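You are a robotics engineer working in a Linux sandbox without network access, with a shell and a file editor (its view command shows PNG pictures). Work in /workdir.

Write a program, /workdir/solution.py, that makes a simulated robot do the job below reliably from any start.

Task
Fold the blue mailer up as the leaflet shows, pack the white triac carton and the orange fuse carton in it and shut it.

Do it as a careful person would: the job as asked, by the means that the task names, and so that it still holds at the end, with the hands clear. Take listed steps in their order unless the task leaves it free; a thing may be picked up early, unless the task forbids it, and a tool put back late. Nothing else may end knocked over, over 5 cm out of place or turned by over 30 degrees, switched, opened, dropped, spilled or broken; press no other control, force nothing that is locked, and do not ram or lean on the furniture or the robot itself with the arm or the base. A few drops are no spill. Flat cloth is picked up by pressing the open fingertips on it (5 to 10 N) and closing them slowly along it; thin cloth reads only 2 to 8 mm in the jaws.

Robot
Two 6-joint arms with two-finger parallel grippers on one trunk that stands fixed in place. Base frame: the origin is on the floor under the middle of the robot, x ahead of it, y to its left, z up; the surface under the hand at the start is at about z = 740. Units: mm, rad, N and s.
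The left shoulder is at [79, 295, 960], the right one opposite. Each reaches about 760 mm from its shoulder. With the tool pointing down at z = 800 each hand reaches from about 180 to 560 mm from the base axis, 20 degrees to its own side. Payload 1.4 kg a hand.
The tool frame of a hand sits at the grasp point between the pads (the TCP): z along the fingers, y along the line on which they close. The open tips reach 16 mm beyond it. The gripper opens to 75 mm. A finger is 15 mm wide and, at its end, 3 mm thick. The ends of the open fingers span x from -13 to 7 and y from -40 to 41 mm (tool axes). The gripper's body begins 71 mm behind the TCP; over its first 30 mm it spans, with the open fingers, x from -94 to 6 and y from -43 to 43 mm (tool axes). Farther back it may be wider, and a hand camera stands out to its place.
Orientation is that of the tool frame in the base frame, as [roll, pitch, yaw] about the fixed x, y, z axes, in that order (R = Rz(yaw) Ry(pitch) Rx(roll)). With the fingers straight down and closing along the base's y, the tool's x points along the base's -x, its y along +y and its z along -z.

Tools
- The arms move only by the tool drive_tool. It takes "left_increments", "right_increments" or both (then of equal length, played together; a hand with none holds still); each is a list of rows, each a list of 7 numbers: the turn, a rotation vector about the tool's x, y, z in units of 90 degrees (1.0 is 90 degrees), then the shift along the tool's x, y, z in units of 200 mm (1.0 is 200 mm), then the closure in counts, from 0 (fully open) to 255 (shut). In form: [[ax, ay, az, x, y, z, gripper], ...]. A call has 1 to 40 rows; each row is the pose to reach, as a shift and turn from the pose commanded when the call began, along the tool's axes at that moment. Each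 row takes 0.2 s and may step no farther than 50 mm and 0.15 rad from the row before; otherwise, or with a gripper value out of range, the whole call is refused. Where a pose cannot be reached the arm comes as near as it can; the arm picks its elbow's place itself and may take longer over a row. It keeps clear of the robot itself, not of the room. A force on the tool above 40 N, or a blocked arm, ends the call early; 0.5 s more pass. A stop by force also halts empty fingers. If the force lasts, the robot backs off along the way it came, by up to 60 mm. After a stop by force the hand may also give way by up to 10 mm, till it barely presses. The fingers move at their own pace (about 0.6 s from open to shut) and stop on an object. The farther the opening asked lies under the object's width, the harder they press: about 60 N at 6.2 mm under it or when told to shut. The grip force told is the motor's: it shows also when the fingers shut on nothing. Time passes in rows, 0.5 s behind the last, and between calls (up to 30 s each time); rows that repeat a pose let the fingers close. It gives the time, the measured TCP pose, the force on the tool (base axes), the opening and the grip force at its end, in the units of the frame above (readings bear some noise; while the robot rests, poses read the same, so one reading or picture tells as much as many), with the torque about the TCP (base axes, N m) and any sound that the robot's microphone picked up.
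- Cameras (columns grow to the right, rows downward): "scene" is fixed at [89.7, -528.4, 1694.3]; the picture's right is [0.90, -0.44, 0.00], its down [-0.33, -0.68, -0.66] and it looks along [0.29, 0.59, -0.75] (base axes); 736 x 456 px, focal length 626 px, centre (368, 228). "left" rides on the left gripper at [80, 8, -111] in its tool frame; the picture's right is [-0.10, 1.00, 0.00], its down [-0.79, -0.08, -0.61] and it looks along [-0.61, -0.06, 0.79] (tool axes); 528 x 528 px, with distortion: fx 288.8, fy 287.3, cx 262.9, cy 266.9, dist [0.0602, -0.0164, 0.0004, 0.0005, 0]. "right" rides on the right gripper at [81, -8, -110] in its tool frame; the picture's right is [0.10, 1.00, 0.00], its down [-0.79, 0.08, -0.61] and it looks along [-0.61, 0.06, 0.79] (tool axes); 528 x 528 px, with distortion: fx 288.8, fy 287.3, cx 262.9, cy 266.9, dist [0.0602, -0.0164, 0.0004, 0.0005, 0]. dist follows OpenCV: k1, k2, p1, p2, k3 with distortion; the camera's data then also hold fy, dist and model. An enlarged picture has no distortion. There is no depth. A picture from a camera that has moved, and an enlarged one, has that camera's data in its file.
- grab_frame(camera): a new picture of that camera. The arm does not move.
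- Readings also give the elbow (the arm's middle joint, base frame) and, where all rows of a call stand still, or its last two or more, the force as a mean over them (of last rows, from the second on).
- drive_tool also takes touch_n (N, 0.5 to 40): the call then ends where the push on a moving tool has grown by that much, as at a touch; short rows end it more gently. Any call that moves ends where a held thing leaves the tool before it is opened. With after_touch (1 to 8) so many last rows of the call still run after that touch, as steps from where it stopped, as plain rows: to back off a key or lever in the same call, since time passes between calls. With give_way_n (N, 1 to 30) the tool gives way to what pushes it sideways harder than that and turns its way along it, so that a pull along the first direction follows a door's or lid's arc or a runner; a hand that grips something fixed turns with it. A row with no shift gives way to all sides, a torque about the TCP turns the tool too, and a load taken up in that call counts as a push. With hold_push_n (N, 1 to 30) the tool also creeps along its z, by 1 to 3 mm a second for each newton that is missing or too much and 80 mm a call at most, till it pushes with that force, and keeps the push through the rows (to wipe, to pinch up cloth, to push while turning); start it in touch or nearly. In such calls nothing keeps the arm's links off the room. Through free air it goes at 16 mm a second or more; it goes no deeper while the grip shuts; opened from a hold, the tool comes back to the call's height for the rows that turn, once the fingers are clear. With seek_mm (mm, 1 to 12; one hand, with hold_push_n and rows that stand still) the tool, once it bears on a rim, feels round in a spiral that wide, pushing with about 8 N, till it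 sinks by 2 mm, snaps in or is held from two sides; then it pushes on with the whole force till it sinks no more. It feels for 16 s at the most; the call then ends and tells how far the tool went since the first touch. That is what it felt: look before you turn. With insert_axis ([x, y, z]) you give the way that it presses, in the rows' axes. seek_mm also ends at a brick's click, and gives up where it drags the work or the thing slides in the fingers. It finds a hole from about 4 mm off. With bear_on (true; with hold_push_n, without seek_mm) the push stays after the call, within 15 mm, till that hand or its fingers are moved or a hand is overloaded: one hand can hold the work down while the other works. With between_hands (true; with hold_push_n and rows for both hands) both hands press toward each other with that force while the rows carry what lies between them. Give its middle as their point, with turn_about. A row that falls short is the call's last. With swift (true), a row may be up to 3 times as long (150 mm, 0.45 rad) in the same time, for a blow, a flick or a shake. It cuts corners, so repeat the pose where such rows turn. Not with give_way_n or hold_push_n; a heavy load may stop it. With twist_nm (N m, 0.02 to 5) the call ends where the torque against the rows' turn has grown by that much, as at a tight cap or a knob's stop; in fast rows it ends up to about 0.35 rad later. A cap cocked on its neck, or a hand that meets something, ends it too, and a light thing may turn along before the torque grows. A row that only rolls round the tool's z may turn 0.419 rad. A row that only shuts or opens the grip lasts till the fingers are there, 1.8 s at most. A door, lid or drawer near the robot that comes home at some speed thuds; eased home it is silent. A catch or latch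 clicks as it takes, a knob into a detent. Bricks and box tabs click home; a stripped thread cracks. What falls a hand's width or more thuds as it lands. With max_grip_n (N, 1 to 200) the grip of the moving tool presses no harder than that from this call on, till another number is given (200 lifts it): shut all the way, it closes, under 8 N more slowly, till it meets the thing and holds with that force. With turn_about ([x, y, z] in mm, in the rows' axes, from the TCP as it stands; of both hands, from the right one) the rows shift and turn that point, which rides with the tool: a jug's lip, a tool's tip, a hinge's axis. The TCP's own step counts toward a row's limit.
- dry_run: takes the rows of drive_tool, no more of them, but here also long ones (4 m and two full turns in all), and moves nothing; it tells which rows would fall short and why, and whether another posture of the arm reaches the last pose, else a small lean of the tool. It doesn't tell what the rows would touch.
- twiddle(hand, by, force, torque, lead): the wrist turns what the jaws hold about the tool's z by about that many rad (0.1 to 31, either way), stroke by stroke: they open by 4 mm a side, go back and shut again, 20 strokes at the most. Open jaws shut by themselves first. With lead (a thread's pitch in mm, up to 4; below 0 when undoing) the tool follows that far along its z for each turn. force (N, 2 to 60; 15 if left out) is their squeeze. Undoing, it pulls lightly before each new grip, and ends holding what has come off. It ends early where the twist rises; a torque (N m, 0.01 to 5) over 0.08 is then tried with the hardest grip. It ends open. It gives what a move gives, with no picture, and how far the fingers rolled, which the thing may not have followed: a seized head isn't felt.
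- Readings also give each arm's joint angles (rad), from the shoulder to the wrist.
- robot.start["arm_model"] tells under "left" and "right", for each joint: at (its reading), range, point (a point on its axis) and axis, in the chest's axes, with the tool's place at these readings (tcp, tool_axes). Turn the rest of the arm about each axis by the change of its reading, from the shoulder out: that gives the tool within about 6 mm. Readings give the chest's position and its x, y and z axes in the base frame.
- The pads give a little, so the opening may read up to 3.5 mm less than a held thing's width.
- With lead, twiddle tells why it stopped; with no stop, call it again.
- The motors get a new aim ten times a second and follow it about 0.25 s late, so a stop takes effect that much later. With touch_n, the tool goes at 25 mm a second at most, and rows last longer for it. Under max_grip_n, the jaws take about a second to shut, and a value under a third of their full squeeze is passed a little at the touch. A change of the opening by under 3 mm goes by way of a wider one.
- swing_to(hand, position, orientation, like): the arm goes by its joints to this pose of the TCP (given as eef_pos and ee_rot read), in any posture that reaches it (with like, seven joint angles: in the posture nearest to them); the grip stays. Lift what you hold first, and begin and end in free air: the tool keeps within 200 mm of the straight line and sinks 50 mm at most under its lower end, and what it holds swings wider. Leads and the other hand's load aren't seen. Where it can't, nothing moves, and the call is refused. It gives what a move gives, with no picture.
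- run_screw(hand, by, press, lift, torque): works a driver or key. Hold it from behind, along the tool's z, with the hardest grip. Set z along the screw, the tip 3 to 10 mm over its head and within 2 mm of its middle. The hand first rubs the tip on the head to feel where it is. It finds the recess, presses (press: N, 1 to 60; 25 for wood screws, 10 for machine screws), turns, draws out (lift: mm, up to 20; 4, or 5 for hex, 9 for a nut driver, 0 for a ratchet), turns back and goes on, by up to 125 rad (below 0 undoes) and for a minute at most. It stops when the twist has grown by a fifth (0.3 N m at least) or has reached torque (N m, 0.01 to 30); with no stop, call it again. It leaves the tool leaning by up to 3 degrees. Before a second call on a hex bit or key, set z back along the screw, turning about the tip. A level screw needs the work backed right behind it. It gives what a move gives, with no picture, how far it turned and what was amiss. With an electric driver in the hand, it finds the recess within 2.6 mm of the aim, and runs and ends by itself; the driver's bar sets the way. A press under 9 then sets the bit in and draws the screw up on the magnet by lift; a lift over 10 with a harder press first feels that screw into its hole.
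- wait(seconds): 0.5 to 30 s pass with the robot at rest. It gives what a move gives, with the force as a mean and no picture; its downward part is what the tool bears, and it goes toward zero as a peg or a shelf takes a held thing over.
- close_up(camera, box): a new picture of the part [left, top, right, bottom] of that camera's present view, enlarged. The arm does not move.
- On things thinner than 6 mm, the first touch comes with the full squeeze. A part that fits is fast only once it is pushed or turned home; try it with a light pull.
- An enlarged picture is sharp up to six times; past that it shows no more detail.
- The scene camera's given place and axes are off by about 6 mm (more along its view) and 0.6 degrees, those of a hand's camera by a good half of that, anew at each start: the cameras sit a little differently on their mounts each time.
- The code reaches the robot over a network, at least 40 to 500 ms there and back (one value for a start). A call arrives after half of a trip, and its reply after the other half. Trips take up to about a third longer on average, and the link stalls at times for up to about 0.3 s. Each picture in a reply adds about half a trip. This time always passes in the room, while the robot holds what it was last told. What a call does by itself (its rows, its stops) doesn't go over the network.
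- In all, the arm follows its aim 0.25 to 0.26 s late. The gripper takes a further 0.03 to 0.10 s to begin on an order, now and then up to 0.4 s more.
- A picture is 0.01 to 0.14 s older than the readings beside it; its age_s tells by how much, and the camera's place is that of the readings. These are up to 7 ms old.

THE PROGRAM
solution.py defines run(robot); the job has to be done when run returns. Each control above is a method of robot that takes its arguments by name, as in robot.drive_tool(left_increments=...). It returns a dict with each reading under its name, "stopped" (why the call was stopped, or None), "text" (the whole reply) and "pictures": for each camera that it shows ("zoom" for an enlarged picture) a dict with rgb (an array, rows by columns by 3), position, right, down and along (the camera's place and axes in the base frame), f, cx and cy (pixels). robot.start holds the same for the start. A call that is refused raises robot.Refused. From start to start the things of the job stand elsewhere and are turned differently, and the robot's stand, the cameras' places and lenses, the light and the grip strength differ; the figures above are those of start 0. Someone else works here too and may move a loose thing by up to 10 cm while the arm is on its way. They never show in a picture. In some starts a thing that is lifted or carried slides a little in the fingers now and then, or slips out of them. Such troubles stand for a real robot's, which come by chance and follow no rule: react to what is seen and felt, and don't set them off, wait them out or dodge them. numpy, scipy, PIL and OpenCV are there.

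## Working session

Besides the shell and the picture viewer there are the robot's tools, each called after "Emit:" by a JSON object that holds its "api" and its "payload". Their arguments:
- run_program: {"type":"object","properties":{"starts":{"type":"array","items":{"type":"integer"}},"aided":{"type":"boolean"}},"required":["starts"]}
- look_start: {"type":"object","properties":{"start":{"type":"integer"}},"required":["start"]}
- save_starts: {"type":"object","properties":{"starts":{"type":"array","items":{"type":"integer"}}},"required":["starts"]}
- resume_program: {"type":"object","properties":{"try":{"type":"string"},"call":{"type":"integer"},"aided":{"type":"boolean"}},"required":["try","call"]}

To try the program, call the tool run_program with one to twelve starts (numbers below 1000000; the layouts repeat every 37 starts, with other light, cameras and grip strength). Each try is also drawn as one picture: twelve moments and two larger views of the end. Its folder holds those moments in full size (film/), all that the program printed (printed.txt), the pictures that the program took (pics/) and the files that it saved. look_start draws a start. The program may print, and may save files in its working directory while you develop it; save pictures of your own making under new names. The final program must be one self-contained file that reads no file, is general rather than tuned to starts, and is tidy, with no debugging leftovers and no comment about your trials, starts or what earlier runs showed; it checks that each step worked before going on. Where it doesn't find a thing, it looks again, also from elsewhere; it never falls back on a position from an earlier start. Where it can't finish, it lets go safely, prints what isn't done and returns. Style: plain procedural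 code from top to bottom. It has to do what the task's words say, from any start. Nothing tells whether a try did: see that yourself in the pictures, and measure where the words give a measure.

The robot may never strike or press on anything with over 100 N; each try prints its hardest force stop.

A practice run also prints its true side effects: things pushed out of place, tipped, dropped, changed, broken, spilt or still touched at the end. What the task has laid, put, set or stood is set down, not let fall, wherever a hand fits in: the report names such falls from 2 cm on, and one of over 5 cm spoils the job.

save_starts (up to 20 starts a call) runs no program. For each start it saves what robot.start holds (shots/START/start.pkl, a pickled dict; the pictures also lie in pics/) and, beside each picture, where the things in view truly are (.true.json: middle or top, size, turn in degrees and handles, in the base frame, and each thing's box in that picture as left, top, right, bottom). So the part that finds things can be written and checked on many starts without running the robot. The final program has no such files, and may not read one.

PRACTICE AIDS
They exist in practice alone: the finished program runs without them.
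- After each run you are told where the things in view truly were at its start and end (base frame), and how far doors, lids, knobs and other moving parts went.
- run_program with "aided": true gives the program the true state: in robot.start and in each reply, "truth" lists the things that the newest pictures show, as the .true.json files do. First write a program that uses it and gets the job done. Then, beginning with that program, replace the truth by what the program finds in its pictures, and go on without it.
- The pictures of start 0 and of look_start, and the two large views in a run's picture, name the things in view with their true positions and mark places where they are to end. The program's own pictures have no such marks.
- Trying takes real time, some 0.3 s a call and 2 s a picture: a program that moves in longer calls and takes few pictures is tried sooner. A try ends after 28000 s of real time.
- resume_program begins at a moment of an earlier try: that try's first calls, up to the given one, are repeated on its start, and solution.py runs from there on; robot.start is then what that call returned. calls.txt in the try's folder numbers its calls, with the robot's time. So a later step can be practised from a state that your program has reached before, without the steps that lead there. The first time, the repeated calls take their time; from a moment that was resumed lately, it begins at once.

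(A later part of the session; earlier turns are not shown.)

```bash
cd /workdir; cat src/c_vis.py
```

```text
# ------------------------------------------------------------------------------------------------ pictures
def camera_pose(pic):
    U, _, V = np.linalg.svd(np.array([pic["right"], pic["down"], pic["along"]], float).T)
    return frame(pic["position"], U @ V)


def project(pic, points):
    """Pixels of points given in the camera's own frame."""
    z = np.maximum(points[..., 2], 1.0)
    x, y = points[..., 0] / z, points[..., 1] / z
    k1, k2, p1, p2, _ = pic["dist"]
    r2 = np.minimum(x * x + y * y, 3.0)
    k = 1 + r2 * (k1 + k2 * r2)
    x, y = x * k + 2 * p1 * x * y + p2 * (r2 + 2 * x * x), y * k + 2 * p2 * x * y + p1 * (r2 + 2 * y * y)
    return np.stack([pic["f"] * x + pic["cx"], pic["fy"] * y + pic["cy"]], -1)


def shoot(hand):
    """A picture from a hand's camera, with the camera's true pose and a smoothed copy that is NaN behind the gripper."""
    pic = dict(state["robot"].grab_frame(camera=hand)["pictures"][hand])
    mount = true_mount(hand, state["error"][hand])
    hidden = np.zeros(pic["rgb"].shape[:2], np.uint8)
    for points in fingers(read_gap(hand)):
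        cv2.fillConvexPoly(hidden, cv2.convexHull(project(pic, at(inv(mount), points)).astype(np.int32)), 1)
    hidden[int(project(pic, at(inv(mount), (-95, 0, -60)))[1]):] = 1
    pic["image"] = cv2.GaussianBlur(pic["rgb"].astype(np.float32), (0, 0), 0.6)
    pic["image"][cv2.dilate(hidden, np.ones((9, 9), np.uint8)) > 0] = np.nan
    pic["pose"], pic["hand"] = true_pose(hand) @ mount, hand
    pic["other hand"], pic["other gap"] = true_pose(other(hand)), read_gap(other(hand))
    return pic


def sample(image, uv):
    return cv2.remap(image, uv[..., 0].astype(np.float32), uv[..., 1].astype(np.float32), cv2.INTER_LINEAR,
                     borderMode=cv2.BORDER_CONSTANT, borderValue=(np.nan,) * 4)


def colours_at(pic, points):
    """The picture's colours at a grid of points in the base frame; NaN where it doesn't show them."""
    local = at(inv(pic["pose"]), points)
    return sample(pic["image"], np.where(local[..., 2:] > 20, project(pic, local), -9))


def table_grid(x, y, height=0.0):
    return np.stack(np.broadcast_arrays(np.asarray(x, float)[:, None], y, TABLE + height), -1)


def blueness(colours):
    return (colours[..., 2] - colours[..., 0]) / (colours[..., 2] + colours[..., 0] + 20)


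def viewing(eye, target, edge):
    """The tool pose that has the camera at `eye`, on the side `edge` of the fingers, and the target well clear of
    them in the picture. All in the base frame."""
    R = axes(np.subtract(target, eye), edge) @ ry(16)
    return frame(eye - R @ (80, 0, -111), R)


def edge_lines(pic, seen, points, ways, outward):
    """Pixels of edge points and the picture's normals there, on the side that `outward` points to."""
    uv = project(pic, at(seen, points))
    t = project(pic, at(seen, points + 0.5 * ways)) - uv
    n = unit(np.stack([t[:, 1], -t[:, 0]], -1) + 1e-9)
    out = project(pic, at(seen, points + 0.5 * outward)) - uv
    return uv, n * np.where(np.sum(n * out, -1) < 0, -1, 1)[:, None]


def best_offsets(score, offsets):
    """Place and height of each row's peak."""
    score = np.nan_to_num(score)
    rows, i = np.arange(len(score)), np.clip(score.argmax(1), 1, score.shape[1] - 2)
    a, b, c = score[rows, i - 1], score[rows, i], score[rows, i + 1]
    return offsets[i] + (offsets[1] - offsets[0]) * np.clip(0.5 * (a - c) / np.minimum(a - 2 * b + c, -1e-6), -1, 1), b


# ------------------------------------------------------------------------------------------------ the flat blank
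def find_blank(pic):
    """The place on the table where the blank's shape best matches the blue in the picture."""
    x, y, near = np.arange(100, 900, 6), np.arange(-500, 600, 6), np.arange(-330, 331, 6)
    blue = blueness(colours_at(pic, table_grid(x, y)))
    vote = np.float32(blue > 0.18) - np.float32(blue < 0.1)
    best = (-np.inf, None)
    for heading in range(-180, 180, 6):
        inside = np.uint8(panel_at(table_grid(near, near) @ rz(heading)) > 0)
        shape = 2.0 * inside - cv2.dilate(inside, np.ones((13, 13), np.uint8))
        score = cv2.filter2D(vote, -1, shape, borderType=cv2.BORDER_CONSTANT)
        i, j = np.unravel_index(score.argmax(), score.shape)
        best = max(best, (score[i, j], (x[i], y[j], heading)))
    return planar(best[1])


def fit_blank(pic, seen):
    """Refines the flat blank's pose in the camera's frame. Gives it with its information matrix, or None."""
    for reach in (40, 30, 20, 12, 8, 5, 4, 3):
        uv, n = edge_lines(pic, seen, BLANK_POINTS, np.cross(UP, BLANK_NORMALS), BLANK_NORMALS)
        s = np.arange(-reach - 3, reach + 3.1, 0.5)
        c = sample(pic["image"], uv[:, None] + n[:, None] * s[:, None])
        excess, light, blue = c[..., 2] - c[..., 0], c.max(-1), blueness(c)
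        score = ((excess[:, 5:-7] - excess[:, 7:-5]) * (blue[:, :-12] > 0.12) * (blue[:, 12:] < 0.1)
                 * (light[:, 12:] > 0.6 * light[:, :-12]) * np.exp(-(s[6:-6] / reach) ** 2 / 2))
        offset, height = best_offsets(score, s[6:-6])
        ok = (height > 5) & (at(seen, BLANK_POINTS)[:, 2] > 20)
        if ok.sum() < 30:
            return None
        goal = (uv + n * offset[:, None])[ok]

        def misses(v):
            across = np.sum((project(pic, at(twist(v) @ seen, BLANK_POINTS[ok])) - goal) * n[ok], -1)
            return np.r_[across, v[:3] * reach / 300]

        fit = least_squares(misses, np.zeros(6), loss="cauchy", f_scale=max(0.5, reach / 8),
                            x_scale=[1, 1, 1, 0.005, 0.005, 0.005])
        seen = twist(fit.x) @ seen
    good = np.abs(fit.fun[:-3]) < 1
    return (seen, fit.jac.T @ fit.jac) if good.sum() > 80 and good.mean() > 0.75 else None


def fit_mount(pics):
    """How far the camera lies off its given place, from the outline of the open fingers in its pictures."""
    pic, mount = pics[0], state["mount"][pics[0]["hand"]]
    points, ways, outward = [], [], []
    for s in (-1, 1):
        for line, out in (([(7, 23.3, -52), (7, 7.0, -13), (7, 1.8, 16)], (0, s, 0)),
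                          ([(7, 1.8, 15.8), (7, 0.8, 15.8)], (0, 0, 1)),
                          ([(7, 0.8, 16), (-4, 0, 16), (-20, 0.4, -1), (-43, 2.2, -25)], (0, -s, 0))):
            p, way = along_edges((np.array(line) + (0, 37.5, 0)) * (1, s, 1), 0.6 if out[2] else 2.5, False)
            points, ways, outward = points + [p], ways + [way], outward + [np.tile(out, (len(p), 1))]
    points, ways, outward = np.vstack(points), np.vstack(ways), np.vstack(outward)
    image = np.percentile([p["rgb"].max(-1) for p in pics], 80, axis=0)
    image = cv2.GaussianBlur(np.minimum(image, np.percentile(image[150:260], 30)).astype(np.float32), (0, 0), 0.7)
    shift = np.zeros(3)
    for reach in (20, 14, 8, 4, 3):
        uv, n = edge_lines(pic, inv(frame(shift) @ mount), points, ways, outward)
        s = np.arange(-reach - 1, reach + 1.1, 0.5)
        c = sample(image, uv[:, None] + n[:, None] * s[:, None])
        offset, height = best_offsets(c[:, 4:] - c[:, :-4], s[2:-2])
        ok = height > 0.4 * np.median(height)
        goal = (uv + n * offset[:, None])[ok]
        shift = least_squares(
            lambda v: np.sum((project(pic, at(inv(frame(v) @ mount), points[ok])) - goal) * n[ok], -1),
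            shift, loss="cauchy", f_scale=max(0.5, reach / 8)).x
    return shift


# ------------------------------------------------------------------------------------------------ calibration
def solve_errors():
    """Fits both arms' errors and the blank's places to all the views so far. Gives each view's misfit."""
    views, n = state["views"], len(ERROR_MEAN)

    def unpack(v):
        return {"left": v[:n], "right": v[n:2 * n]}, [planar(place) for place in v[2 * n:].reshape(-1, 3)]

    def misses(v):
        (errors, places), out = unpack(v), []
        mounts = {hand: true_mount(hand, errors[hand]) for hand in HANDS}
        for view in views:
            hand = view["hand"]
            D = inv(bent_pose(hand, view["joints"], errors[hand]) @ mounts[hand]) @ places[view["place"]] @ inv(view["seen"])
            out.append(view["weight"] @ np.r_[D[:3, 3], rotvec(D[:3, :3])])
        for hand in HANDS:
            out.append((errors[hand] - ERROR_MEAN) / ERROR_SPREAD)
            if hand in state["camera shift"]:
                out.append((errors[hand][11:14] - state["camera shift"][hand]) / 0.25)
        return np.concatenate(out)

    start = np.concatenate([state["error"][hand] for hand in HANDS] + [planar_values(T) for T in state["places"]])
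    fit = least_squares(misses, start, loss="soft_l1", f_scale=2, max_nfev=12)
    motors = {hand: motor_joints(hand, state["aim"][hand])[0] for hand in HANDS}
    state["error"], state["places"] = unpack(fit.x)
    state["aim"] = {hand: bent_pose(hand, q + droop(hand, q), state["error"][hand]) for hand, q in motors.items()}
    state["mailer"] = state["places"][-1]
    for view in views:
        error = state["error"][view["hand"]]
        view["pose"] = bent_pose(view["hand"], view["joints"], error) @ true_mount(view["hand"], error)
    return np.linalg.norm(fit.fun[:6 * len(views)].reshape(-1, 6), axis=1)


def view_blank(hand):
    """Adds a view of the blank at its latest place to the calibration. Tells whether the blank was seen."""
    pic = shoot(hand)
    fit = fit_blank(pic, inv(pic["pose"]) @ state["mailer"]) or fit_blank(pic, inv(pic["pose"]) @ find_blank(pic))
    if fit:
        seen, information = fit
        spread = np.linalg.inv(information) * 0.3 ** 2 + np.diag([0.35] * 3 + [0.0015] * 3) ** 2
        place = len(state["places"]) - 1
        if all(view["place"] != place for view in state["views"]):
            state["mailer"] = state["places"][place] = planar(planar_values(pic["pose"] @ seen))
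        state["views"].append(dict(pic, joints=bent_joints(hand), seen=seen, place=place,
                                   weight=np.linalg.cholesky(np.linalg.inv(spread)).T))
    return bool(fit)


def rise(hand, height=110):
    lack = TABLE + height - at(state["aim"][hand], TIP)[2]
    if lack > 0:
        go(hand, above(state["aim"][hand], lack), speed=200, dwell=0)


def rest(hand):
    """Takes a hand up and out to its side."""
    rise(hand)
    travel(hand, frame((260, -420 * OUT[hand], 920), DOWN), gap=75)


def look_at(hand, x, y, distance=330):
    """Takes a hand to where its camera looks at a spot of the table, as steeply as the arm allows."""
    rise(hand)
    target = np.array([x, y, TABLE])
    ahead = unit((target - FOOT[hand]) * (1, 1, 0))
    for slope in range(16, 70, 3):
        T = viewing(target + distance * (cos(slope) * UP - sin(slope) * ahead), target, -ahead)
        if reachable(hand, T, 0.1):
            break
    travel(hand, T, gap=75)


def overview(hand):
    """Looks over the table from high up, at one spot after another, till the blank is seen."""
    for x, y in ((420, 120), (380, 0), (380, 240), (520, 120), (300, 120)):
        look_at(hand, x, y)
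        if view_blank(hand):
            return
    raise RuntimeError("the flat mailer was not found")


def random_view(hand):
    """A pose over the blank, with a chance lean and roll, that shows the blank and that the hand can go to."""
    rng = state["random"]
    while True:
        tip = at(state["mailer"], rng.uniform((-200, -120, 70), (200, 120, 150)))
        lean = rng.normal(0, 25, 2)
        T = frame(tip, rx(lean[0]) @ ry(lean[1]) @ rz(rng.uniform(-110, 110)) @ DOWN)
        camera = inv(state["mailer"]) @ T @ state["mount"][hand]
        ray = camera[:3, :3] @ unit((0, -0.35, 1))
        x, y, _ = camera[:3, 3] - ray * camera[2, 3] / min(ray[2], -0.01)
        if (np.hypot(*lean) < 50 and ray[2] < -0.4 and abs(x) < 130 and abs(y - 30) < 110
                and tip[0] > 230 and at(T, (-44, 0, -166))[0] > 260
                and all(reachable(hand, between(state["aim"][hand], T, t), 0.08) for t in np.linspace(1, 0.2, 9))):
            return T


def calibrate(count):
    """Finds the blank anew and takes so many more views of it with each hand."""
    for _ in range(3):
        state["places"].append(state["mailer"])
        first = len(state["views"])
        for hand in HANDS:
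            overview(hand)
            solve_errors()
            for _ in range(count):
                go(hand, random_view(hand), speed=200, dwell=2)
                view_blank(hand)
            if hand not in state["camera shift"] or count > 5:
                state["camera shift"][hand] = fit_mount([view for view in state["views"] if view["hand"] == hand])
            rest(hand)
        misfit = solve_errors()[first:]
        if len(misfit) > count + 1 and np.percentile(misfit, 85) < 8:
            return
        del state["views"][first:], state["places"][-1]
    raise RuntimeError("the views of the flat mailer do not agree")


def begin(robot):
    state.update(robot=robot, reply=robot.start, mailer=planar((400, 120, -90)), angles={}, views=[], places=[],
                 cartons={}, clicks=0, random=np.random.default_rng(1))
    state["camera shift"] = {}
    state["mount"] = {hand: inv(read_pose(hand)) @ camera_pose(robot.start["pictures"][hand]) for hand in HANDS}
    state["error"] = {hand: ERROR_MEAN.copy() for hand in HANDS}
    state["command"] = {hand: read_pose(hand) for hand in HANDS}
    state["way"] = {hand: np.zeros(6) for hand in HANDS}
    state["force"] = {hand: np.zeros(3) for hand in HANDS}
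    state["gap"] = {hand: 75.0 for hand in HANDS}
    state["aim"] = {hand: true_pose(hand) for hand in HANDS}
```

```bash
cd /workdir; cat src/d_table.py src/e_lay.py
```

```text
# ------------------------------------------------------------------------------------------------ the table
def brightness_step(pic, along, across, axis):
    """The place along one axis of the base frame where the bright table top borders on the dark floor."""
    grid = table_grid(along, across) if axis == 0 else table_grid(across, along).swapaxes(0, 1)
    colours = colours_at(pic, grid)
    light = np.where(blueness(colours) < 0.1, np.log(colours[..., 0] + 10), np.nan)
    rise = np.nansum(np.clip(light[4:] - light[:-4], -0.3, 0.3), axis=1)
    return along[2 + int(np.median(np.flatnonzero(rise > 0.9 * rise.max())))]


def find_table():
    """Measures the table's front edge and left end."""
    look_at("left", 340, 330)
    pic = shoot("left")
    rest("left")
    look_at("right", 330, -170)
    front = brightness_step(shoot("right"), np.arange(150, 450, 2), np.arange(-350, 50, 4), 0)
    state["table"] = front, brightness_step(pic, np.arange(600, 200, -2), np.arange(front, front + 250, 4), 1)


MAP_X, MAP_Y = np.arange(150, 800, 3), np.arange(-480, 200, 3)
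MAP = table_grid(MAP_X, MAP_Y)


def bare_table(pics):
    """Which cells of the map one of the pictures shows as bare table."""
    top = (MAP[..., 0] > state["table"][0] + 5) & (MAP[..., 0] < state["table"][0] + 430)
    bare = np.zeros(top.shape, bool)
    for pic in pics:
        colours = colours_at(pic, MAP)
        logs = np.log(colours + 10)
        tint = logs - logs.mean(-1, keepdims=True)
        tint -= np.median(tint[top & (blueness(colours) < 0.1)], axis=0)
        bare |= (np.linalg.norm(tint, axis=-1) < 0.07) & (np.hypot(*np.gradient(logs[..., 1])) < 0.09)
    return top & (cv2.medianBlur(np.uint8(bare), 3) > 0)


# ------------------------------------------------------------------------------------------------ seeing the cartons
CARTONS = {"white": (37.5, 24.0), "orange": (33.0, 22.0)}  # half length and half width
CARTON_HEIGHT = 18.0
# A carton's top as blocks (left, right, low, high) with what each adds to the brightness in blue light:
# the rim, the label, the bar code's ground, its bars, its digits and two lines of print.
FACES = {
    "white": [(-37.5, 37.5, -24, 24, 0.45), (-33.3, 33.3, -20.7, 20.7, -0.1), (-27, 27.3, -18, -0.7, 0.15),
              (-23, 23.7, -13.7, -2.2, -0.55), (-15, 15.5, -17.5, -14.7, -0.4),
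              (-29.7, 4.2, 11.5, 16.2, -0.38), (8, 28.5, 11.5, 16.2, -0.38), (-29.7, -6.7, 4, 8.7, -0.38)],
    "orange": [(-33, 33, -22, 22, -0.35), (-29.3, 29.3, -19, 19, 0.7), (-24.3, 24, -16.7, -0.7, 0.15),
               (-20.7, 20, -12.7, -2, -0.55), (-14, 14.5, -16, -13.2, -0.4),
               (-26.5, 25, 11, 16.2, -0.35), (-26.5, -15.5, 3, 8.2, -0.3), (-9.2, 11.7, 3, 8.2, -0.35)],
}


def on_carton(name, points, margin=0.0):
    """Which points, given in the carton's frame, lie within its outline."""
    return np.all(np.abs(points[..., :2]) < np.add(CARTONS[name], margin), axis=-1)


def carton_face(name, points):
    x, y = points[..., 0], points[..., 1]
    return sum(light * np.prod([(1 + np.tanh(d / 1.9)) / 2 for d in (x - left, right - x, y - low, high - y)], axis=0)
               for left, right, low, high, light in FACES[name])


def likeness(image, pattern, mask):
    """The correlation of a pattern with each part of an image that has gaps; -1 where too little of it is seen."""
    seen, image = np.float64(~np.isnan(image)), np.nan_to_num(np.float64(image))
    count, a, aa, b, bb, ab = (cv2.filter2D(u, -1, v * mask, borderType=cv2.BORDER_CONSTANT) for u, v in (
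        (seen, 1.0), (image, 1.0), (image ** 2, 1.0), (seen, pattern), (seen, pattern ** 2), (image, pattern)))
    spread = np.abs((aa * count - a * a + 9 * count ** 2) * (bb * count - b * b))
    return np.where(count > 0.8 * mask.sum(), (ab * count - a * b) / np.sqrt(spread + 1e-6), -1)


def fit_carton(name, place, grid, colours):
    """Refines a carton's place on a top view. Gives the share of the pattern that is left unexplained, and the pose."""
    for _ in range(2):
        part = on_carton(name, at(inv(planar(place)), grid), 1.5) & ~np.isnan(colours[..., 2])
        blue, points = colours[part][:, 2], grid[part]
        if len(blue) < 500:
            return 1.0, None
        shading = np.c_[points[:, :2] - place[:2], np.ones(len(blue))]
        blue = blue - shading @ np.linalg.lstsq(shading, blue, rcond=None)[0]

        def misses(v):
            terms = np.c_[carton_face(name, at(inv(planar(v)), points)), shading]
            return (terms @ np.linalg.lstsq(terms, blue, rcond=None)[0] - blue) / (blue.std() + 1e-6)

        fit = least_squares(misses, place, max_nfev=15)
        place = fit.x
    rim = colours[part & ~on_carton(name, at(inv(planar(place)), grid), -2)]
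    tint = np.median(blueness(rim)) if len(rim) else 0.0
    return (np.mean(fit.fun ** 2) if (tint < -0.2) == (name == "orange") else 1.0), planar(place)


def find_carton(pic, name, centre, reach, floor=0.0):
    """The pose of a carton that the picture shows within reach of a point, or None."""
    fine, near = np.arange(-reach - 45, reach + 45, 1.5), np.arange(-45, 46, 3)
    grid = table_grid(centre[0] + fine, centre[1] + fine, floor + CARTON_HEIGHT)
    colours = cv2.GaussianBlur(colours_at(pic, grid), (5, 5), 0.9)
    headings = np.arange(0, 360, 8)
    scores = np.array([likeness(colours[::2, ::2, 2], carton_face(name, points), on_carton(name, points, 1.5))
                       for points in (table_grid(near, near) @ rz(heading) for heading in headings)])
    fits = [(1.0, None)]
    while len(fits) < 4 and scores.max() > 0.5:
        k, i, j = np.unravel_index(scores.argmax(), scores.shape)
        fits.append(fit_carton(name, np.array([*grid[2 * i, 2 * j, :2], headings[k]]), grid, colours))
        scores[:, max(i - 8, 0):i + 8, max(j - 8, 0):j + 8] = -1
    misfit, T = min(fits, key=lambda fit: fit[0])
    return T if misfit < 0.5 else None


# ------------------------------------------------------------------------------------------------ handling the cartons
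# The right hand does all of this. It grips a carton across its width, a little toward the camera's end.
HAND_CORNERS = np.array([(x, y, -63) for x in (-95, 7) for y in (-43, 43)] + [(110, 0, -120), (-44, 0, -200)])
SURVEY_SPOTS = ((340, -170), (500, -130), (600, -230), (330, -320), (430, -60), (600, -80), (480, -330))
GRIP_OFFSET = 7.0


def survey(names):
    """Looks the table over till these cartons are found. Gives the pictures."""
    pics, missing = [], set(names)
    for k, (x, y) in enumerate(SURVEY_SPOTS * 2):
        if k > 3 and not missing:
            return pics
        if y > -100 and state["angles"]:
            continue
        look_at("right", x, y, 330 if k < len(SURVEY_SPOTS) else 280)
        pics.append(shoot("right"))
        for name in list(missing):
            T = find_carton(pics[-1], name, (x + 30, y), 250)
            if T is not None:
                state["cartons"][name] = T
                missing.remove(name)
    if missing:
        raise RuntimeError("the %s carton was not found" % missing.pop())
    return pics


def grasp_on(carton, leans, tilts=(0,), box=None):
    """The first pose with one of these leans and sideways tilts that grips a carton lying there and keeps clear of
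    the box, or None."""
    for tilt in tilts:
        for lean in leans:
            grasp = frame((-GRIP_OFFSET, 0, 6 + abs(tilt) / 8), rx(tilt) @ DOWN @ ry(-lean)) @ frame(-TIP)
            options = [carton @ frame(R=rz(end)) @ grasp for end in (0, 180)]
            for T in sorted(options, key=lambda T: abs(joints_for("right", T)[0][5])):
                corners = at(T, HAND_CORNERS)
                if (reachable("right", T, 0.06) and reachable("right", above(T, 40)) and corners[:, 0].min() > 190
                        and (box is None or at(inv(box), corners)[:, 0].min() > 150)):
                    return T
    return None


def any_grasp(carton):
    return grasp_on(carton, (15, 25, 5, -10, 35, -25), (0, 5, -5, 9, -9))


def packing_grasp(carton, box):
    return grasp_on(carton, (24, 30, 18), box=box)


def pulling_pose(carton):
    """Shut fingertips on the near half of a carton's top, leaning back as far as the reach demands."""
    ahead = unit((carton[:3, 3] - FOOT["right"]) * (1, 1, 0))
    for lean in range(20, 58, 4):
        R = axes(sin(lean) * ahead - cos(lean) * UP, np.cross(ahead, UP))
        T = frame(at(carton, (0, 0, CARTON_HEIGHT + 1)) - 9 * ahead - R @ TIP, R)
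        if reachable("right", above(T, 25), 0.06):
            break
    return T


def hover(name, choose):
    """Goes to just above a carton and looks again, till it lies where the hand expects it. Gives the pose that
    `choose` makes of its place, or None."""
    for _ in range(4):
        before = state["cartons"][name]
        T = choose(before)
        if T is None:
            return None
        rise("right", 70)
        travel("right", above(backed_off(T, 55), 10), gap=75)
        seen = find_carton(shoot("right"), name, before[:2, 3], 120, before[2, 3] - TABLE)
        if seen is None:
            return None
        state["cartons"][name] = seen
        U = choose(seen)
        if U is not None and rows_needed(T, U, 15, 0.2) == 1:
            return U
    return None


def holds(name):
    return abs(read_gap("right") - 2 * CARTONS[name][1] + 1) < 5


def pick_up(name, choose):
    """Lifts a carton just clear of the things on the table. Gives the tool's pose in its frame, or None."""
    T = hover(name, choose)
    if T is None:
        return None
    go("right", above(T, 30), T, speed=90, dwell=2)
    grip("right", 0, 6, max_grip_n=25)
    if holds(name):
        go("right", above(T, 40), speed=90)
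    if holds(name):
        return inv(state["cartons"][name]) @ T
    grip("right", 75, max_grip_n=200)
    return None


def set_down(name, T):
    """Lowers the held carton till it bears, with the tool near the pose T, and lets go."""
    go("right", above(T, 8), (T, (0, 0, -2.5)), speed=50, dwell=2)
    grip("right", 2 * CARTONS[name][1] + 9, 3, max_grip_n=200)
    go("right", above(T, 4), above(T, 30), speed=70)


# ------------------------------------------------------------------------------------------------ laying out the work
def working_place():
    """Where both hands reach all of the mailer, and the fingers that lift its panels miss the table's edges."""
    front, left = state["table"]
    x = min((x for x in range(364, 420) if x - front > 143 or 57 < x - front < 100), default=412,
            key=lambda x: abs(x - 378))
    y = min((y for y in range(100, 150) if not 208 < left - y < 250), default=120,
            key=lambda y: abs(y - 124 + (x - 378) / 4))
    return planar((x, y, -88))


def drag_path(goal, steps):
    start, way = planar_values(state["mailer"]), planar_values(goal) - planar_values(state["mailer"])
    way[2] = (way[2] + 180) % 360 - 180
    return [planar(start + t * way) for t in np.linspace(0, 1, steps + 1)]


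def needed_for_folding(goal):
    """The cells of the map that the blank sweeps on its way, and those where a carton would hinder the hands."""
    swept = np.any([panel_at(at(inv(T), MAP)) > 0 for T in drag_path(goal, 12)[2:]], axis=0)
    x, y = np.moveaxis(at(inv(goal), MAP)[..., :2], -1, 0)
    return swept, (x < 215) | ((x < 320) & (np.abs(y) < 95))


def room(blocked):
    """Each cell's distance from the nearest blocked one."""
    return 3 * cv2.distanceTransform(np.uint8(~blocked), cv2.DIST_L2, 5)


def cell_of(points):
    index = np.round((np.asarray(points)[..., :2] - MAP[0, 0, :2]) / 3).astype(int)
    return tuple(np.moveaxis(np.clip(index, 0, np.array(MAP.shape[:2]) - 1), -1, 0))


def park(name, space, allowed, goal):
    """Carries a carton to a near and roomy spot from which it can be packed."""
    hold = pick_up(name, any_grasp)
    if hold is None:
        return
    start = state["cartons"][name]
    spots = MAP[::3, ::3][(allowed & (space > 46))[::3, ::3]]
    cost = np.linalg.norm(spots - start[:3, 3], axis=1) - 6 * np.minimum(space[cell_of(spots)], 65)
    for spot in spots[np.argsort(cost)]:
        radial = np.degrees(np.arctan2(*(spot - FOOT["right"])[1::-1]))
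        for heading in (radial, radial + 180):
            place = planar((*spot[:2], heading))
            if (reachable("right", above(place @ hold, 40), 0.08)
                    and packing_grasp(place @ frame((10 * cos(heading - radial), 0, 0)), goal) is not None):
                travel("right", above(place @ hold, 40), speed=120, dwell=0)
                return set_down(name, place @ hold)
    set_down(name, start @ hold)
    raise RuntimeError("there is no free spot for the %s carton" % name)


def pull_closer(name, space):
    """Slides a carton that is too far off to be gripped toward the arm, with the fingertips on its top."""
    T = hover(name, pulling_pose)
    if T is None:
        return
    start, spots = state["cartons"][name][:3, 3], MAP[::3, ::3].reshape(-1, 3)
    reach = np.linalg.norm(spots[:, :2] - FOOT["right"][:2], axis=1)
    tightest = space[cell_of(np.linspace(start, spots, 20)[4:])].min(0)
    cost = 0.3 * np.linalg.norm(spots - start, axis=1) + np.maximum(reach - 505, 0) - 6 * np.minimum(tightest, 40)
    spot = spots[np.where(reach < np.linalg.norm(start[:2] - FOOT["right"][:2]) - 30, cost, np.inf).argmin()]
    U, press = frame(spot - start) @ T, -4 * UP
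    pull = press + 1.2 * state["mailer"][:3, :3].T @ unit(spot - start)
    go("right", above(T, 12), gap=0, dwell=3)
    go("right", (T, press), (T, pull), (U, pull), (U, press), speed=50)
    go("right", above(U, 30))


def clear_cartons(goal):
    """Sees to it that both cartons lie out of the way of the folding and where they can be gripped for packing."""
    for _ in range(9):
        bare = bare_table(survey(CARTONS))
        swept, hindering = needed_for_folding(goal)
        covers = {name: on_carton(name, at(inv(T), MAP), 8) for name, T in state["cartons"].items()}
        amiss = [name for name, T in state["cartons"].items()
                 if (swept & covers[name]).any() or hindering[cell_of(T[:3, 3])] or packing_grasp(T, goal) is None]
        if not amiss:
            return
        name = min(amiss, key=lambda name: state["cartons"][name][0, 3])
        blocked = (~bare | np.any(list(covers.values()), axis=0)) & ~on_carton(name, at(inv(state["cartons"][name]), MAP), 16)
        if any_grasp(state["cartons"][name]) is None:
            pull_closer(name, room(blocked))
        else:
            park(name, room(blocked | swept), (room(hindering) > 12), goal)
    raise RuntimeError("the cartons could not be put out of the way")


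def drag_blank(goal):
    """Slides the flat blank to its working place under the shut fingertips of both hands."""
    for hand, s in OUT.items():
        R = goal[:3, :3] @ axes((-0.5 * s, 0.35, -1), (s, -0.4, 0))
        rise(hand)
        travel(hand, frame(at(state["mailer"], (115 * s, 10, CARD + 51)) - R @ TIP, R), gap=0, dwell=0)
    move({hand: [above(state["aim"][hand], -40)] for hand in HANDS})
    move({hand: [(above(state["aim"][hand], -10), -7 * UP)] for hand in HANDS}, speed=40, dwell=2)
    spots = {hand: at(inv(state["mailer"]) @ true_pose(hand), TIP) for hand in HANDS}

    def press_along(places, speed):
        paths = {}
        for hand in HANDS:
            lag = at(state["aim"][hand], TIP) - at(true_pose(hand), TIP)
            shifts = [(at(T, spots[hand]) + lag - at(state["aim"][hand], TIP)) * (1, 1, 0) for T in places]
            paths[hand] = [(frame(shift) @ state["aim"][hand], -7 * UP) for shift in shifts]
        move(paths, speed, dwell=2)

    distance = max(np.linalg.norm(at(goal, spot) - at(state["mailer"], spot)) for spot in spots.values())
    press_along(drag_path(goal, int(distance / 9) + 1), 60)
    for _ in range(4):
        if max(np.linalg.norm((at(goal, spots[hand]) - at(true_pose(hand), TIP))[:2]) for hand in HANDS) > 2.5:
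            press_along([goal], 40)
    for hand in HANDS:
        state["aim"][hand] = frame((at(true_pose(hand), TIP) - at(state["aim"][hand], TIP)) * (1, 1, 0)) @ state["aim"][hand]
    move({hand: [(state["aim"][hand], -3 * UP), above(state["aim"][hand], 40)] for hand in HANDS}, speed=80)
    state["mailer"] = goal
    rest("right")


def lies_at(goal):
    return np.all(np.abs(planar_values(inv(goal) @ state["mailer"])) < (7, 5, 2.5))


def lay_out():
    """Calibrates the arms on the blank, makes room for it and brings it to its working place."""
    rest("right")
    calibrate(4)
    find_table()
    goal = working_place()
    for _ in range(5):
        clear_cartons(goal)
        rest("right")
        calibrate(0)
        if not lies_at(goal):
            drag_blank(goal)
        calibrate(6)
        if lies_at(goal):
            return True
    raise RuntimeError("the flat mailer could not be brought to its working place")
```

```bash
cd /workdir; cat src/f_box.py src/g_fold.py
```

```text
# ------------------------------------------------------------------------------------------------ seeing the box
def dense_outline(corners):
    """A panel's outline with its corners and a point about every 5 mm."""
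    corners = np.c_[corners, np.zeros(len(corners))]
    return np.vstack([np.linspace(a, b, int(np.linalg.norm(b - a) / 5) + 1, endpoint=False)
                      for a, b in zip(corners, np.roll(corners, -1, 0))])


OUTLINES = {name: dense_outline(panel[3]) for name, panel in PANELS.items()}
CREASES = list(PANELS)[1:]


def outlines_in(pic, shape):
    """Pixels on the outline of each panel's near face. A shape is the mailer's x, y, heading and fold angles."""
    seen, points = inv(pic["pose"]) @ planar(shape), []
    for name, F in panel_frames(dict(zip(CREASES, shape[3:]))).items():
        F = seen @ F
        points.append(at(F, OUTLINES[name] + CARD * UP * (F[:3, 2] @ F[:3, 3] < 0)))
    return np.split(project(pic, np.vstack(points)), np.cumsum([len(p) for p in points[:-1]]))


def closed(mask):
    return cv2.morphologyEx(np.uint8(mask), cv2.MORPH_CLOSE, np.ones((7, 7), np.uint8))


def silhouette(pic, outlines):
    mask = np.zeros(pic["rgb"].shape[:2], np.uint8)
    for outline in outlines:
        cv2.fillPoly(mask, [np.int32(np.clip(outline, -3000, 3000) * 8)], 1, shift=3)
    return closed(mask)


def distances(mask):
    return cv2.distanceTransform(np.uint8(mask == 0), cv2.DIST_L2, 5)


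def card_in(pic):
    """Which pixels show blue card, and which show something else than card or a hand."""
    hidden, seen = np.uint8(np.isnan(pic["image"][..., 0])), inv(pic["pose"]) @ pic["other hand"]
    for finger in fingers(pic["other gap"]):
        points = at(seen, np.vstack([finger, HAND_CORNERS[:4]]))
        if points[:, 2].min() > 20:
            cv2.fillConvexPoly(hidden, cv2.convexHull(np.int32(project(pic, points))), 1)
    card = closed(cv2.medianBlur(np.uint8(blueness(pic["image"]) > 0.2), 3)) > 0
    return card & (hidden == 0), ~card & (hidden == 0)


def fit_shape(pic, expected, leeway):
    """The shape near the expected one whose outline fits the picture, and the share of that outline which does."""
    card, plain = card_in(pic)
    vote = np.float32(plain) - np.float32(card)
    outside = cv2.GaussianBlur(distances(card) - distances(plain) + 0.5 * -vote - 0.4, (0, 0), 0.7)
    known = distances(~card & ~plain) * np.pad(np.ones(np.subtract(card.shape, 6), np.float32), 3)

    def cost(shape):
        return np.sum(vote * silhouette(pic, outlines_in(pic, shape))) + 12 * np.sum(((shape - expected) / leeway) ** 2)

    shape, loose = expected, np.flatnonzero(leeway > 4)
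    for step in (4, 2, 1, 2, 1, 0.5, 0.25):
        for k in loose:
            tries = [shape + step * n * min(leeway[k], 12) * np.eye(len(shape))[k] for n in (0, -1, 1, -2, 2)]
            shape = min(tries, key=cost)
    for scale in (5, 3, 1.5, 1):
        outlines = outlines_in(pic, shape)
        pixels = np.vstack(outlines)[None]
        rim = (sample(distances(silhouette(pic, outlines) == 0), pixels)[0] < 1.6) & (sample(known, pixels)[0] > 3)
        if rim.sum() < 60:
            return expected, 0.0

        def misses(v):
            across = np.nan_to_num(sample(outside, np.vstack(outlines_in(pic, v))[None, rim])[0]) / scale
            return np.r_[np.sign(across) * np.sqrt(np.log1p(across ** 2)), (v - expected) / leeway]

        fit = least_squares(misses, shape, jac=lambda v: np.transpose(
            [(misses(v + d) - misses(v - d)) / 0.5 for d in 0.25 * np.eye(len(v))]), max_nfev=5)
        shape = fit.x
    return shape, np.mean(np.abs(fit.fun[:rim.sum()]) < 1.27)


def measure(pic, folded):
    """Updates the mailer's place and fold angles from a picture; `folded` gives the angles that the panels just
    worked on should have. Tells whether the mailer was seen."""
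    angles = {**state["angles"], **folded}
    expected = np.r_[planar_values(state["mailer"]), [angles.get(name, 0.0) for name in CREASES]]
    shape, agreement = fit_shape(pic, expected, np.r_[20, 20, 6, [15 if name in folded else 2 for name in CREASES]])
    if agreement > 0.6:
        state["mailer"], state["angles"] = planar(shape), dict(zip(CREASES, shape[3:]))
    return agreement > 0.6


def ear_angle(pic, hand, wall):
    """The angle at which an ear's brown top edge shows best against the blue around it."""
    name = "%s %s ear" % (hand, wall)
    edge = along_edges([(104, 114.8, 0), (117.4, 113.6, 0), (142.6, 99.6, 0)], 3, False)[0]
    edge = edge * (OUT[hand], 1 if wall == "back" else -1, 0)

    def contrast(angle):
        F = state["mailer"] @ panel_frames({**state["angles"], name: angle})[name]
        blue = np.nan_to_num(blueness(colours_at(pic, at(F, edge[:, None] + np.arange(-6, 10)[:, None] * UP))))
        return np.mean(np.minimum(blue[:, 0], blue[:, -1]) - blue[:, 3:-3].min(1))

    return max(range(-15, 125, 5), key=contrast)


def stand_by(hand):
    """Takes a hand to where it waits, up and out beside the box."""
    travel(hand, tool((220 * OUT[hand], -20, 130), (25 * OUT[hand], -15), 20 * OUT[hand]), dwell=0)


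def view_box(hand, out, ahead, height):
    """A picture of the box from this place on the hand's side of it."""
    s, M = OUT[hand], state["mailer"]
    rise(hand)
    travel(hand, viewing(at(M, (out * s, ahead, height)), at(M, (35 * s, 10, 35)), M[:3, :3] @ (s, -0.8, 0)), gap=75)
    return shoot(hand)


def look(hand, folded=()):
    """Measures the mailer, from one place after another till it is seen. Gives the picture."""
    for eye in ((200, -160, 250), (240, -100, 300), (170, -170, 340)):
        pic = view_box(hand, *eye)
        if measure(pic, dict(folded)):
            stand_by(hand)
            return pic
    raise RuntimeError("the mailer was lost from sight")


def stands(hand, folded, tolerance=15):
    """Looks whether the panels have these angles."""
    look(hand, folded)
    return all(abs(state["angles"][name] - angle) < tolerance for name, angle in folded.items())


def persist(complaint, step, *arguments):
    """Repeats a step till it tells that it has worked."""
    if not any(step(*arguments) for _ in range(3)):
        raise RuntimeError(complaint)


# ------------------------------------------------------------------------------------------------ finger work
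def slanted(inward, edge, roll, tilt, yaw=0):
    """Fingers down with their straight edge facing `edge`; then the hand rolls that way and tilts away from `inward`."""
    x = np.multiply(edge, cos(yaw)) - np.multiply(inward, sin(yaw))
    return turn(np.cross(-UP, inward), tilt) @ axes(-UP, x) @ ry(-roll)


def fingertip(R, side, gap, x=TIP[0]):
    """The tool point at the tip of the finger that lies on the given side."""
    return np.array([x, np.sign(R[:, 1] @ side) * gap / 2, TIP[2]])


def along_panel(F, toward, side, slant):
    """Fingers on either face of a panel, pointing `toward` but coming in from `side` (axes of the flat blank)."""
    a, b = F[:3, :2] @ toward, F[:3, :2] @ side
    return axes(a * cos(slant) - b * sin(slant), b * cos(slant) + a * sin(slant))


def against(name, angles, spot, lean, edge, force=0, clear=0):
    """The pose and force with which the shut fingers, their tips at a spot of the blank, bear on a panel's outside."""
    F = panel_frames(angles)[name]
    T = tool(at(F, (*spot, 0)), lean, edge)
    points = at(inv(state["mailer"] @ F) @ T, np.vstack(fingers(0)))
    depth = points[panel_at(points) == PANEL_NUMBER[name], 2].max()
    return shifted(T, -F[:3, 2] * (depth + clear)), force * F[:3, 2]


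def crease(angle):
    """The moment (N m) with which a long crease resists being folded for the first time."""
    return np.interp(angle, [0, 24, 32, 55, 180], [0, 0.51, 0.51, 0.146, 0.11])


def pinching(hand):
    return abs(read_gap(hand) - 2.2) < 1.3


def pause(seconds):
    state["reply"] = state["robot"].wait(seconds=seconds)


def press_down(hand, T, force, *way_in):
    go(hand, *way_in, gap=0)
    while not go(hand, (T, (0, 0, -2)), (T, (0, 0, -force)), speed=40) and force > 10:
        force -= 5


def draw_back(hand, *shifts):
    T = state["aim"][hand]
    go(hand, above(T, 2), *(shifted(T, shift) for shift in shifts))


def withdraw(hand):
    """Opens the fingers after a miss and draws them back."""
    go(hand, state["aim"][hand], gap=40, dwell=3)
    go(hand, backed_off(state["aim"][hand], 50))
    return False


def scoop(hand, spot, inward, edge, push):
    """Works one fingertip under the rim of a flat panel: one corner of the tip lifts the rim by friction, and a roll
    of the hand dips the other corner under it. Tells whether the finger stayed on the rim."""
    inward = np.array(inward, float)

    def stop(ahead, height, roll, tilt, force=(0, 0), yaw=8):
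        R = slanted(inward, edge, roll, tilt, yaw)
        return (pose((*spot, height) + ahead * inward, R, fingertip(R, -inward, 60, -4)),
                force[0] * inward + force[1] * UP)

    travel(hand, stop(-20, 60, 27, 15)[0], dwell=0, gap=60)
    for more in (0, 0, 0.5, 1, 1):
        pushing = push + more
        go(hand, stop(-14, 8, -2, 5))
        go(hand, stop(-12, 0, -2, 5, (0, -2)), stop(-5, 0, -2, 5, (1.5, -2)), stop(0, 0, -2, 5, (pushing, -2)), speed=20)
        go(hand, stop(0, 0.5, -2, 5, (pushing, 0)), stop(0, 8, -2, 5, (pushing, 0.5)), speed=12)
        go(hand, stop(0, 8, 30, 13, (pushing, 0.5)), speed=25)
        T = in_mailer(hand)
        if (at(T, fingertip(T[:3, :3], -inward, 60, -4)) - (*spot, 0)) @ inward < 2.8 * pushing:
            go(hand, stop(1, 8, 30, 35, (pushing, 0.5), 0), stop(8, 20, 27, 35, (2, 1), 0), speed=40)
            return True
        go(hand, stop(-20, 25, 15, 10))
    return False


# ------------------------------------------------------------------------------------------------ front and back wall
def hold_blank():
    """Pins the back wall's panel with the left hand. Tells whether the blank still lies where it was laid."""
    T = tool((10, 92, CARD + 1), (-38, 4), -80)
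    travel("left", above(T, 70), dwell=0, gap=0)
    press_down("left", T, 25, above(T, 12))
    pic = view_box("right", 170, -130, 260)
    fit = fit_blank(pic, inv(pic["pose"]) @ state["mailer"])
    if fit and lies_at(planar(planar_values(pic["pose"] @ fit[0]))):
        return True
    draw_back("left", (0, 0, 60))
    rest("left")
    return False


def fold_front():
    """Lifts floor and front wall about the back crease, pinches the wall and folds it up as the floor comes down.
    Then creases it well beyond upright, so that it stays. Leaves the left hand holding the floor."""
    inward, edge, x = (0, 1, 0), (1, 0, 0), 62

    def wall(floor, front):
        return about((0, 56.5, CARD / 2), (1, 0, 0), -floor) @ panel_frames({"front": front})["front"]

    def lifting(floor):
        tilt, depth = np.interp(floor, [35, 55], [35, 28]), np.interp(floor, [42, 56], [17, 28])
        R = slanted(inward, edge, np.interp(floor, [36, 56], [27, 48]), tilt)
        tip = at(wall(floor, 4), (x, -117.6, 0)) + depth * np.array([0, sin(tilt), -cos(tilt)])
        return (pose(tip, R, fingertip(R, (0, -1, 0), 60, -4)),
                np.array([0, sin(floor), cos(floor)]) * crease(floor) / 0.174 + (0, 0.5, 0))

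    def folding(floor, front, down=None):
        down = crease(front) / 0.113 / cos(floor) + 0.5 if down is None else down
        return pose(at(wall(floor, front), (x, -89.6, CARD / 2)), slanted(inward, edge, 48, 90 - floor - front)), -down * UP

    if not scoop("right", (x, -117.6), inward, edge, 5):
        return False
    go("right", *map(lifting, (12, 18, 24, 30, 36, 42, 48, 56)), speed=70)
    go("right", folding(62, 8, 0), speed=40, dwell=4, gap=0)
    if not pinching("right"):
        return withdraw("right")
    go("right", *(folding(70 - a, a) for a in (14, 22, 30, 38, 46)), speed=70)
    draw_back("left", (0, 0, 30))
    go("left", tool((-75, 50, 70), (-35, 5), -85))
    go("right", *(folding(70 - a, a) for a in (54, 62, 70)), folding(0, 80, 2), speed=70)
    T = tool((-66, 30, CARD + 1), (-40, 6), -85)
    press_down("left", T, 25, above(T, 30), above(T, 12))
    peak = aim = 147
    go("right", *(folding(0, a, 0.5) for a in (100, 115, 130)), folding(0, peak, 3), speed=70)
    for down in (5, 7):
        across = in_mailer("right")[:3, 1]
        aim += peak - np.degrees(np.arctan2(abs(across[1]), -abs(across[2])))
        go("right", folding(0, aim, down), speed=40, dwell=5)
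    pause(25)
    go("right", *(folding(0, a, 0.5) for a in (130, 115, 100, 90)), speed=70)
    grip("right", 40)
    T = backed_off(state["aim"]["right"], 50)
    go("right", T, above(T, 40))
    T = tool((-66, 30, CARD + 1), (-40, -20), -84)
    go("left", (state["aim"]["left"], (0, 0, -12)), (T, (0, 0, -12)), (T, (0, 0, -25)), speed=80)
    state["angles"]["back"] = 25
    if not stands("right", {"front": 87}):
        raise RuntimeError("the front wall does not stay up")
    return True


def fold_back():
    """Raises back wall and lid by the lid's wing, then pinches the wing and creases the wall well beyond upright."""
    def raising(back, lid, gap=50, force=1.3, drop=0):
        F = panel_frames({"back": back, "lid": lid})["lid"]
        dip, slant = np.interp(back, [25, 70], [28, 0]), np.interp(back, [25, 70], [8, 32])
        z = F[:3, :3] @ (-cos(slant) * cos(dip), -sin(slant) * cos(dip), -sin(dip))
        return pose(at(F, (134.2, 184, -drop)), axes(z, np.cross(F[:3, 2], z)), (-8, -gap / 2, -12)), force * F[:3, 2]

    T = raising(25, 0, drop=8)[0]
    travel("right", tool((190, 60, 110), (45, -10), 10), dwell=0, gap=50)
    go("right", shifted(T, (45, 0, 12)))
    go("right", T, speed=80)
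    go("right", *(raising(a, 7) for a in (30, 38, 46, 55, 64, 72)), speed=70)
    go("right", raising(72, 8, 3), speed=40, dwell=4, gap=0)
    if not pinching("right"):
        withdraw("right")
        look("right", {"back": 40})
        return False
    hold = inv(state["mailer"] @ panel_frames({"back": 72, "lid": 8})["lid"]) @ state["aim"]["right"]

    def creasing(back, lid=None, down=None):
        angles = {"back": back, "right wing": np.interp(back, [105, 140], [0, -13]),
                  "lid": np.interp(back, [90, 120, 140, 158], [8, 4, -2, -15]) if lid is None else lid}
        down = np.interp(back, [75, 110, 140, 158], [2.5, 3, 4.5, 9]) if down is None else down
        return state["mailer"] @ panel_frames(angles)["right wing"] @ hold, -down * UP

    go("right", creasing(72), speed=70)
    T = state["aim"]["left"]
    go("left", above(T, 3), backed_off(above(T, 10), 90), tool((-200, -30, 120), (-30, -10), -60))
    go("right", *map(creasing, (84, 92, 100, 110, 120, 130, 140, 150, 158)), speed=90)
    T, force = creasing(158)
    go("right", (above(T, -28), force), speed=40, dwell=8)
    pause(25)
    go("right", *(creasing(a, 0, 2) for a in (138, 130, 120, 110, 100, 94)), creasing(91, 0, 0), speed=90)
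    grip("right", 40)
    go("right", backed_off(state["aim"]["right"], 60))
    if not stands("right", {"back": 87}):
        raise RuntimeError("the back wall does not stay up")
    return True


# ------------------------------------------------------------------------------------------------ ears and side walls
def hold_floor(hand):
    s = OUT[hand]
    T = tool((62 * s, 22, CARD + 1), (40 * s, -18), 84 * s)
    travel(hand, shifted(T, (90 * s, -28, 90)), dwell=0, gap=0)
    press_down(hand, T, 25, shifted(T, (35 * s, -14, 45)), backed_off(T, 12))


def leave_floor(hand):
    draw_back(hand, (35 * OUT[hand], -14, 45), (100 * OUT[hand], -28, 90))


def fold_ear(hand, wall):
    """Pushes an ear round from outside, well beyond square."""
    s, name, back = OUT[hand], "%s %s ear" % (hand, wall), wall == "back"

    def stop(angle, force=0, clear=0):
        def by(*ends):
            return np.interp(angle, [100, 142], ends)

        return against(name, {wall: 88, name: angle}, (130 * s, 78.5 if back else -78.5),
                       (s * by(38, 44), -(by(22, 36) if back else by(21, 19))), -s * by(62, 65 if back else 52), force, clear)

    T = stop(-18, clear=10)[0]
    travel(hand, shifted(T, (50 * s, 0, 25)), dwell=0, gap=0)
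    go(hand, T)
    go(hand, *(stop(a, np.interp(a, [-5, 15, 30, 50, 70], [1, 2.5, 3, 2, 1.5]))
               for a in (-5, 15, 30, 50, 70, 90, 110, 125, 138, 148)), speed=80, dwell=15)
    go(hand, *map(stop, (125, 110, 95, 80)), stop(80, clear=12), speed=120)
    go(hand, shifted(state["aim"][hand], (35 * s, 0, 45)))


def square_walls():
    """Nudges front and back wall upright, which sets their ears flat on the floor."""
    def front(angle, force=0, clear=0):
        return against("front", {"front": angle}, (70, -103), (38, -22), -62, force, clear)

    def back(angle, force=0, clear=0):
        return against("right wing", {"back": angle}, (118, 180), (50, 8), 0, force, clear)

    T = front(76, clear=8)[0]
    go("right", shifted(T, (20, 0, 40)), T)
    go("right", front(97, 0.7), speed=60, dwell=3)
    go("right", front(86, clear=12), shifted(T, (70, 0, 40)))
    T = back(76, clear=10)[0]
    go("right", tool((180, 20, 120), (50, 0)), shifted(T, (50, 0, 10)), T)
    go("right", back(96, 0.3), speed=70, dwell=3)
    go("right", back(85, clear=10), shifted(T, (60, 0, 10)), tool((200, 0, 110), (30, -10)))


def fold_ears(hand):
    for wall in ("back", "front"):
        if state["angles"]["%s %s ear" % (hand, wall)] < 65:
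            fold_ear(hand, wall)
    if hand == "right":
        square_walls()
    state["angles"].update({hand + " front ear": 85, hand + " back ear": 85})
    pic = look(hand)
    ears = {"%s %s ear" % (hand, wall): ear_angle(pic, hand, wall) for wall in ("back", "front")}
    state["angles"].update(ears)
    return min(ears.values()) >= 65


def astride(hand, tilt=0, roll=33):
    """The orientation with a finger on either side of the hand's side wall."""
    return slanted((-OUT[hand], 0, 0), (0, -1, 0), roll, tilt)


def fold_side(hand):
    """Raises a side wall, rolls its top and inner wall over the ears, and wipes the tabs down into their slots.
    Ends gripping the finished wall."""
    s = OUT[hand]
    outward = np.array([s, 0, 0])

    def inner_wall(outer, top, inner):
        return panel_frames({hand + " outer": outer, hand + " top": top, hand + " inner": inner})[hand + " inner"]

    def raising(outer, bend, tilt, force, gap):
        F, R, dip = inner_wall(outer, bend, bend), astride(hand, tilt, 30), max(outer + 2 * bend, 90 - tilt)
        tip = at(F, (220.2 * s, 0, 0)) - 17 * (cos(dip) * outward + sin(dip) * UP)
        return pose(tip, R, fingertip(R, outward, gap)), force * F[:3, 2], gap

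    def inner_finger(x, z, gap, tilt, force=(0, 0)):
        R = astride(hand, tilt)
        return pose((x * s, 0, z), R, fingertip(R, -outward, gap)), force[0] * outward + force[1] * UP, gap

    def rolling(outer, top, inner, tilt, force, gap=66):
        F = inner_wall(outer, top, inner)
        x, _, z = at(F, (206.2 * s, 0, -1.8))
        return inner_finger(x * s, z, gap, tilt, (force * F[0, 2] * s, force * F[2, 2]))

    if not scoop(hand, (220.2 * s, 0), -outward, (0, -1, 0), 3.5):
        return False
    go(hand, raising(12, 5, 35, 1.5, 60), raising(22, 9, 35, 2.5, 60), raising(32, 9, 35, 2.5, 50),
       raising(45, 5, 32, 1.2, 40), raising(60, 4, 22, 1, 30), raising(75, 4, 12, 1, 30), raising(88, 4, 8, 1.5, 30), speed=70)
    go(hand, inner_finger(100, 105, 24, 15), inner_finger(125, 92, 24, 25), inner_finger(150, 72, 24, 35))
    T = backed_off(state["aim"][hand], 45)
    go(hand, T, shifted(T, 50 * outward), inner_finger(200, 72, 30, 35))
    go(hand, rolling(45, 2, 2, 45, 0.5, 30), rolling(60, 4, 4, 40, 1, 40), rolling(75, 4, 4, 32, 1, 55),
       rolling(88, 4, 4, 25, 1.5), speed=90)
    go(hand, rolling(90, 12, 10, 15, 3), rolling(90, 24, 18, 15, 5.5), speed=50)
    go(hand, rolling(90, 36, 18, 10, 5), rolling(90, 50, 10, 5, 3), rolling(90, 64, 8, 0, 2.5),
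       rolling(90, 80, 8, -4, 2.5), speed=50)
    for x, z, gap, tilt, force in ((43, 52, 62, -3, (1, -4)), (46, 40, 54, 0, (0, -3)), (58, 30, 40, 0, (0, -1.5)),
                                   (70, 26, 28, 0, (0, -1)), (80, 26, 16, 0, (0, -1))):
        go(hand, inner_finger(x, z, gap, tilt, force), speed=40)
    return lock_side(hand)


def lock_side(hand):
    """Squeezes a side wall shut and slides the fingers down it, till both tabs have clicked into their slots."""
    T, before = pose((90 * OUT[hand], 3, 28), astride(hand)), state["clicks"]
    for squeeze in (10, 14, 8, 18):
        go(hand, (T, NO_FORCE, 14), speed=40)
        grip(hand, 0, 5, max_grip_n=30)
        grip(hand, 0, 3, max_grip_n=squeeze)
        for force in (10, 18, 26):
            go(hand, (T, (0, 0, -force)), speed=40)
        go(hand, above(T, -12), speed=60)
        if state["clicks"] >= before + 2:
            break
    grip(hand, 0, 3, max_grip_n=200)
    return state["clicks"] >= before + 2


def leave_side(hand):
    T = state["aim"][hand]
    go(hand, T, speed=60)
    grip(hand, 26, 3)
    T = shifted(T, (0, -15, TABLE + 95 - T[2, 3]))
    go(hand, T, shifted(T, (100 * OUT[hand], 0, 15)))


def fold_box():
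    persist("the flat mailer does not stay in its place", lambda: lay_out() and hold_blank())
    save("laid")
    fold_walls()


def fold_walls():
    persist("the front wall could not be lifted", fold_front)
    save("front")
    persist("the back wall could not be lifted", fold_back)
    save("walls")
    hold_floor("left")
    for hand in ("right", "left"):
        persist("the %s ears do not stay folded" % hand, fold_ears, hand)
        save("ears" + hand)
        if not fold_side(hand):
            raise RuntimeError("the %s side wall is not locked" % hand)
        state["angles"].update({hand + " outer": 90, hand + " top": 85, hand + " inner": 95})
        if hand == "right":
            leave_floor("left")
            look("left")
            save("side")
    for hand in HANDS:
        leave_side(hand)
    for hand in HANDS:
        if not stands(hand, {hand + " outer": 90}):
            raise RuntimeError("the %s side wall does not stay up" % hand)
```

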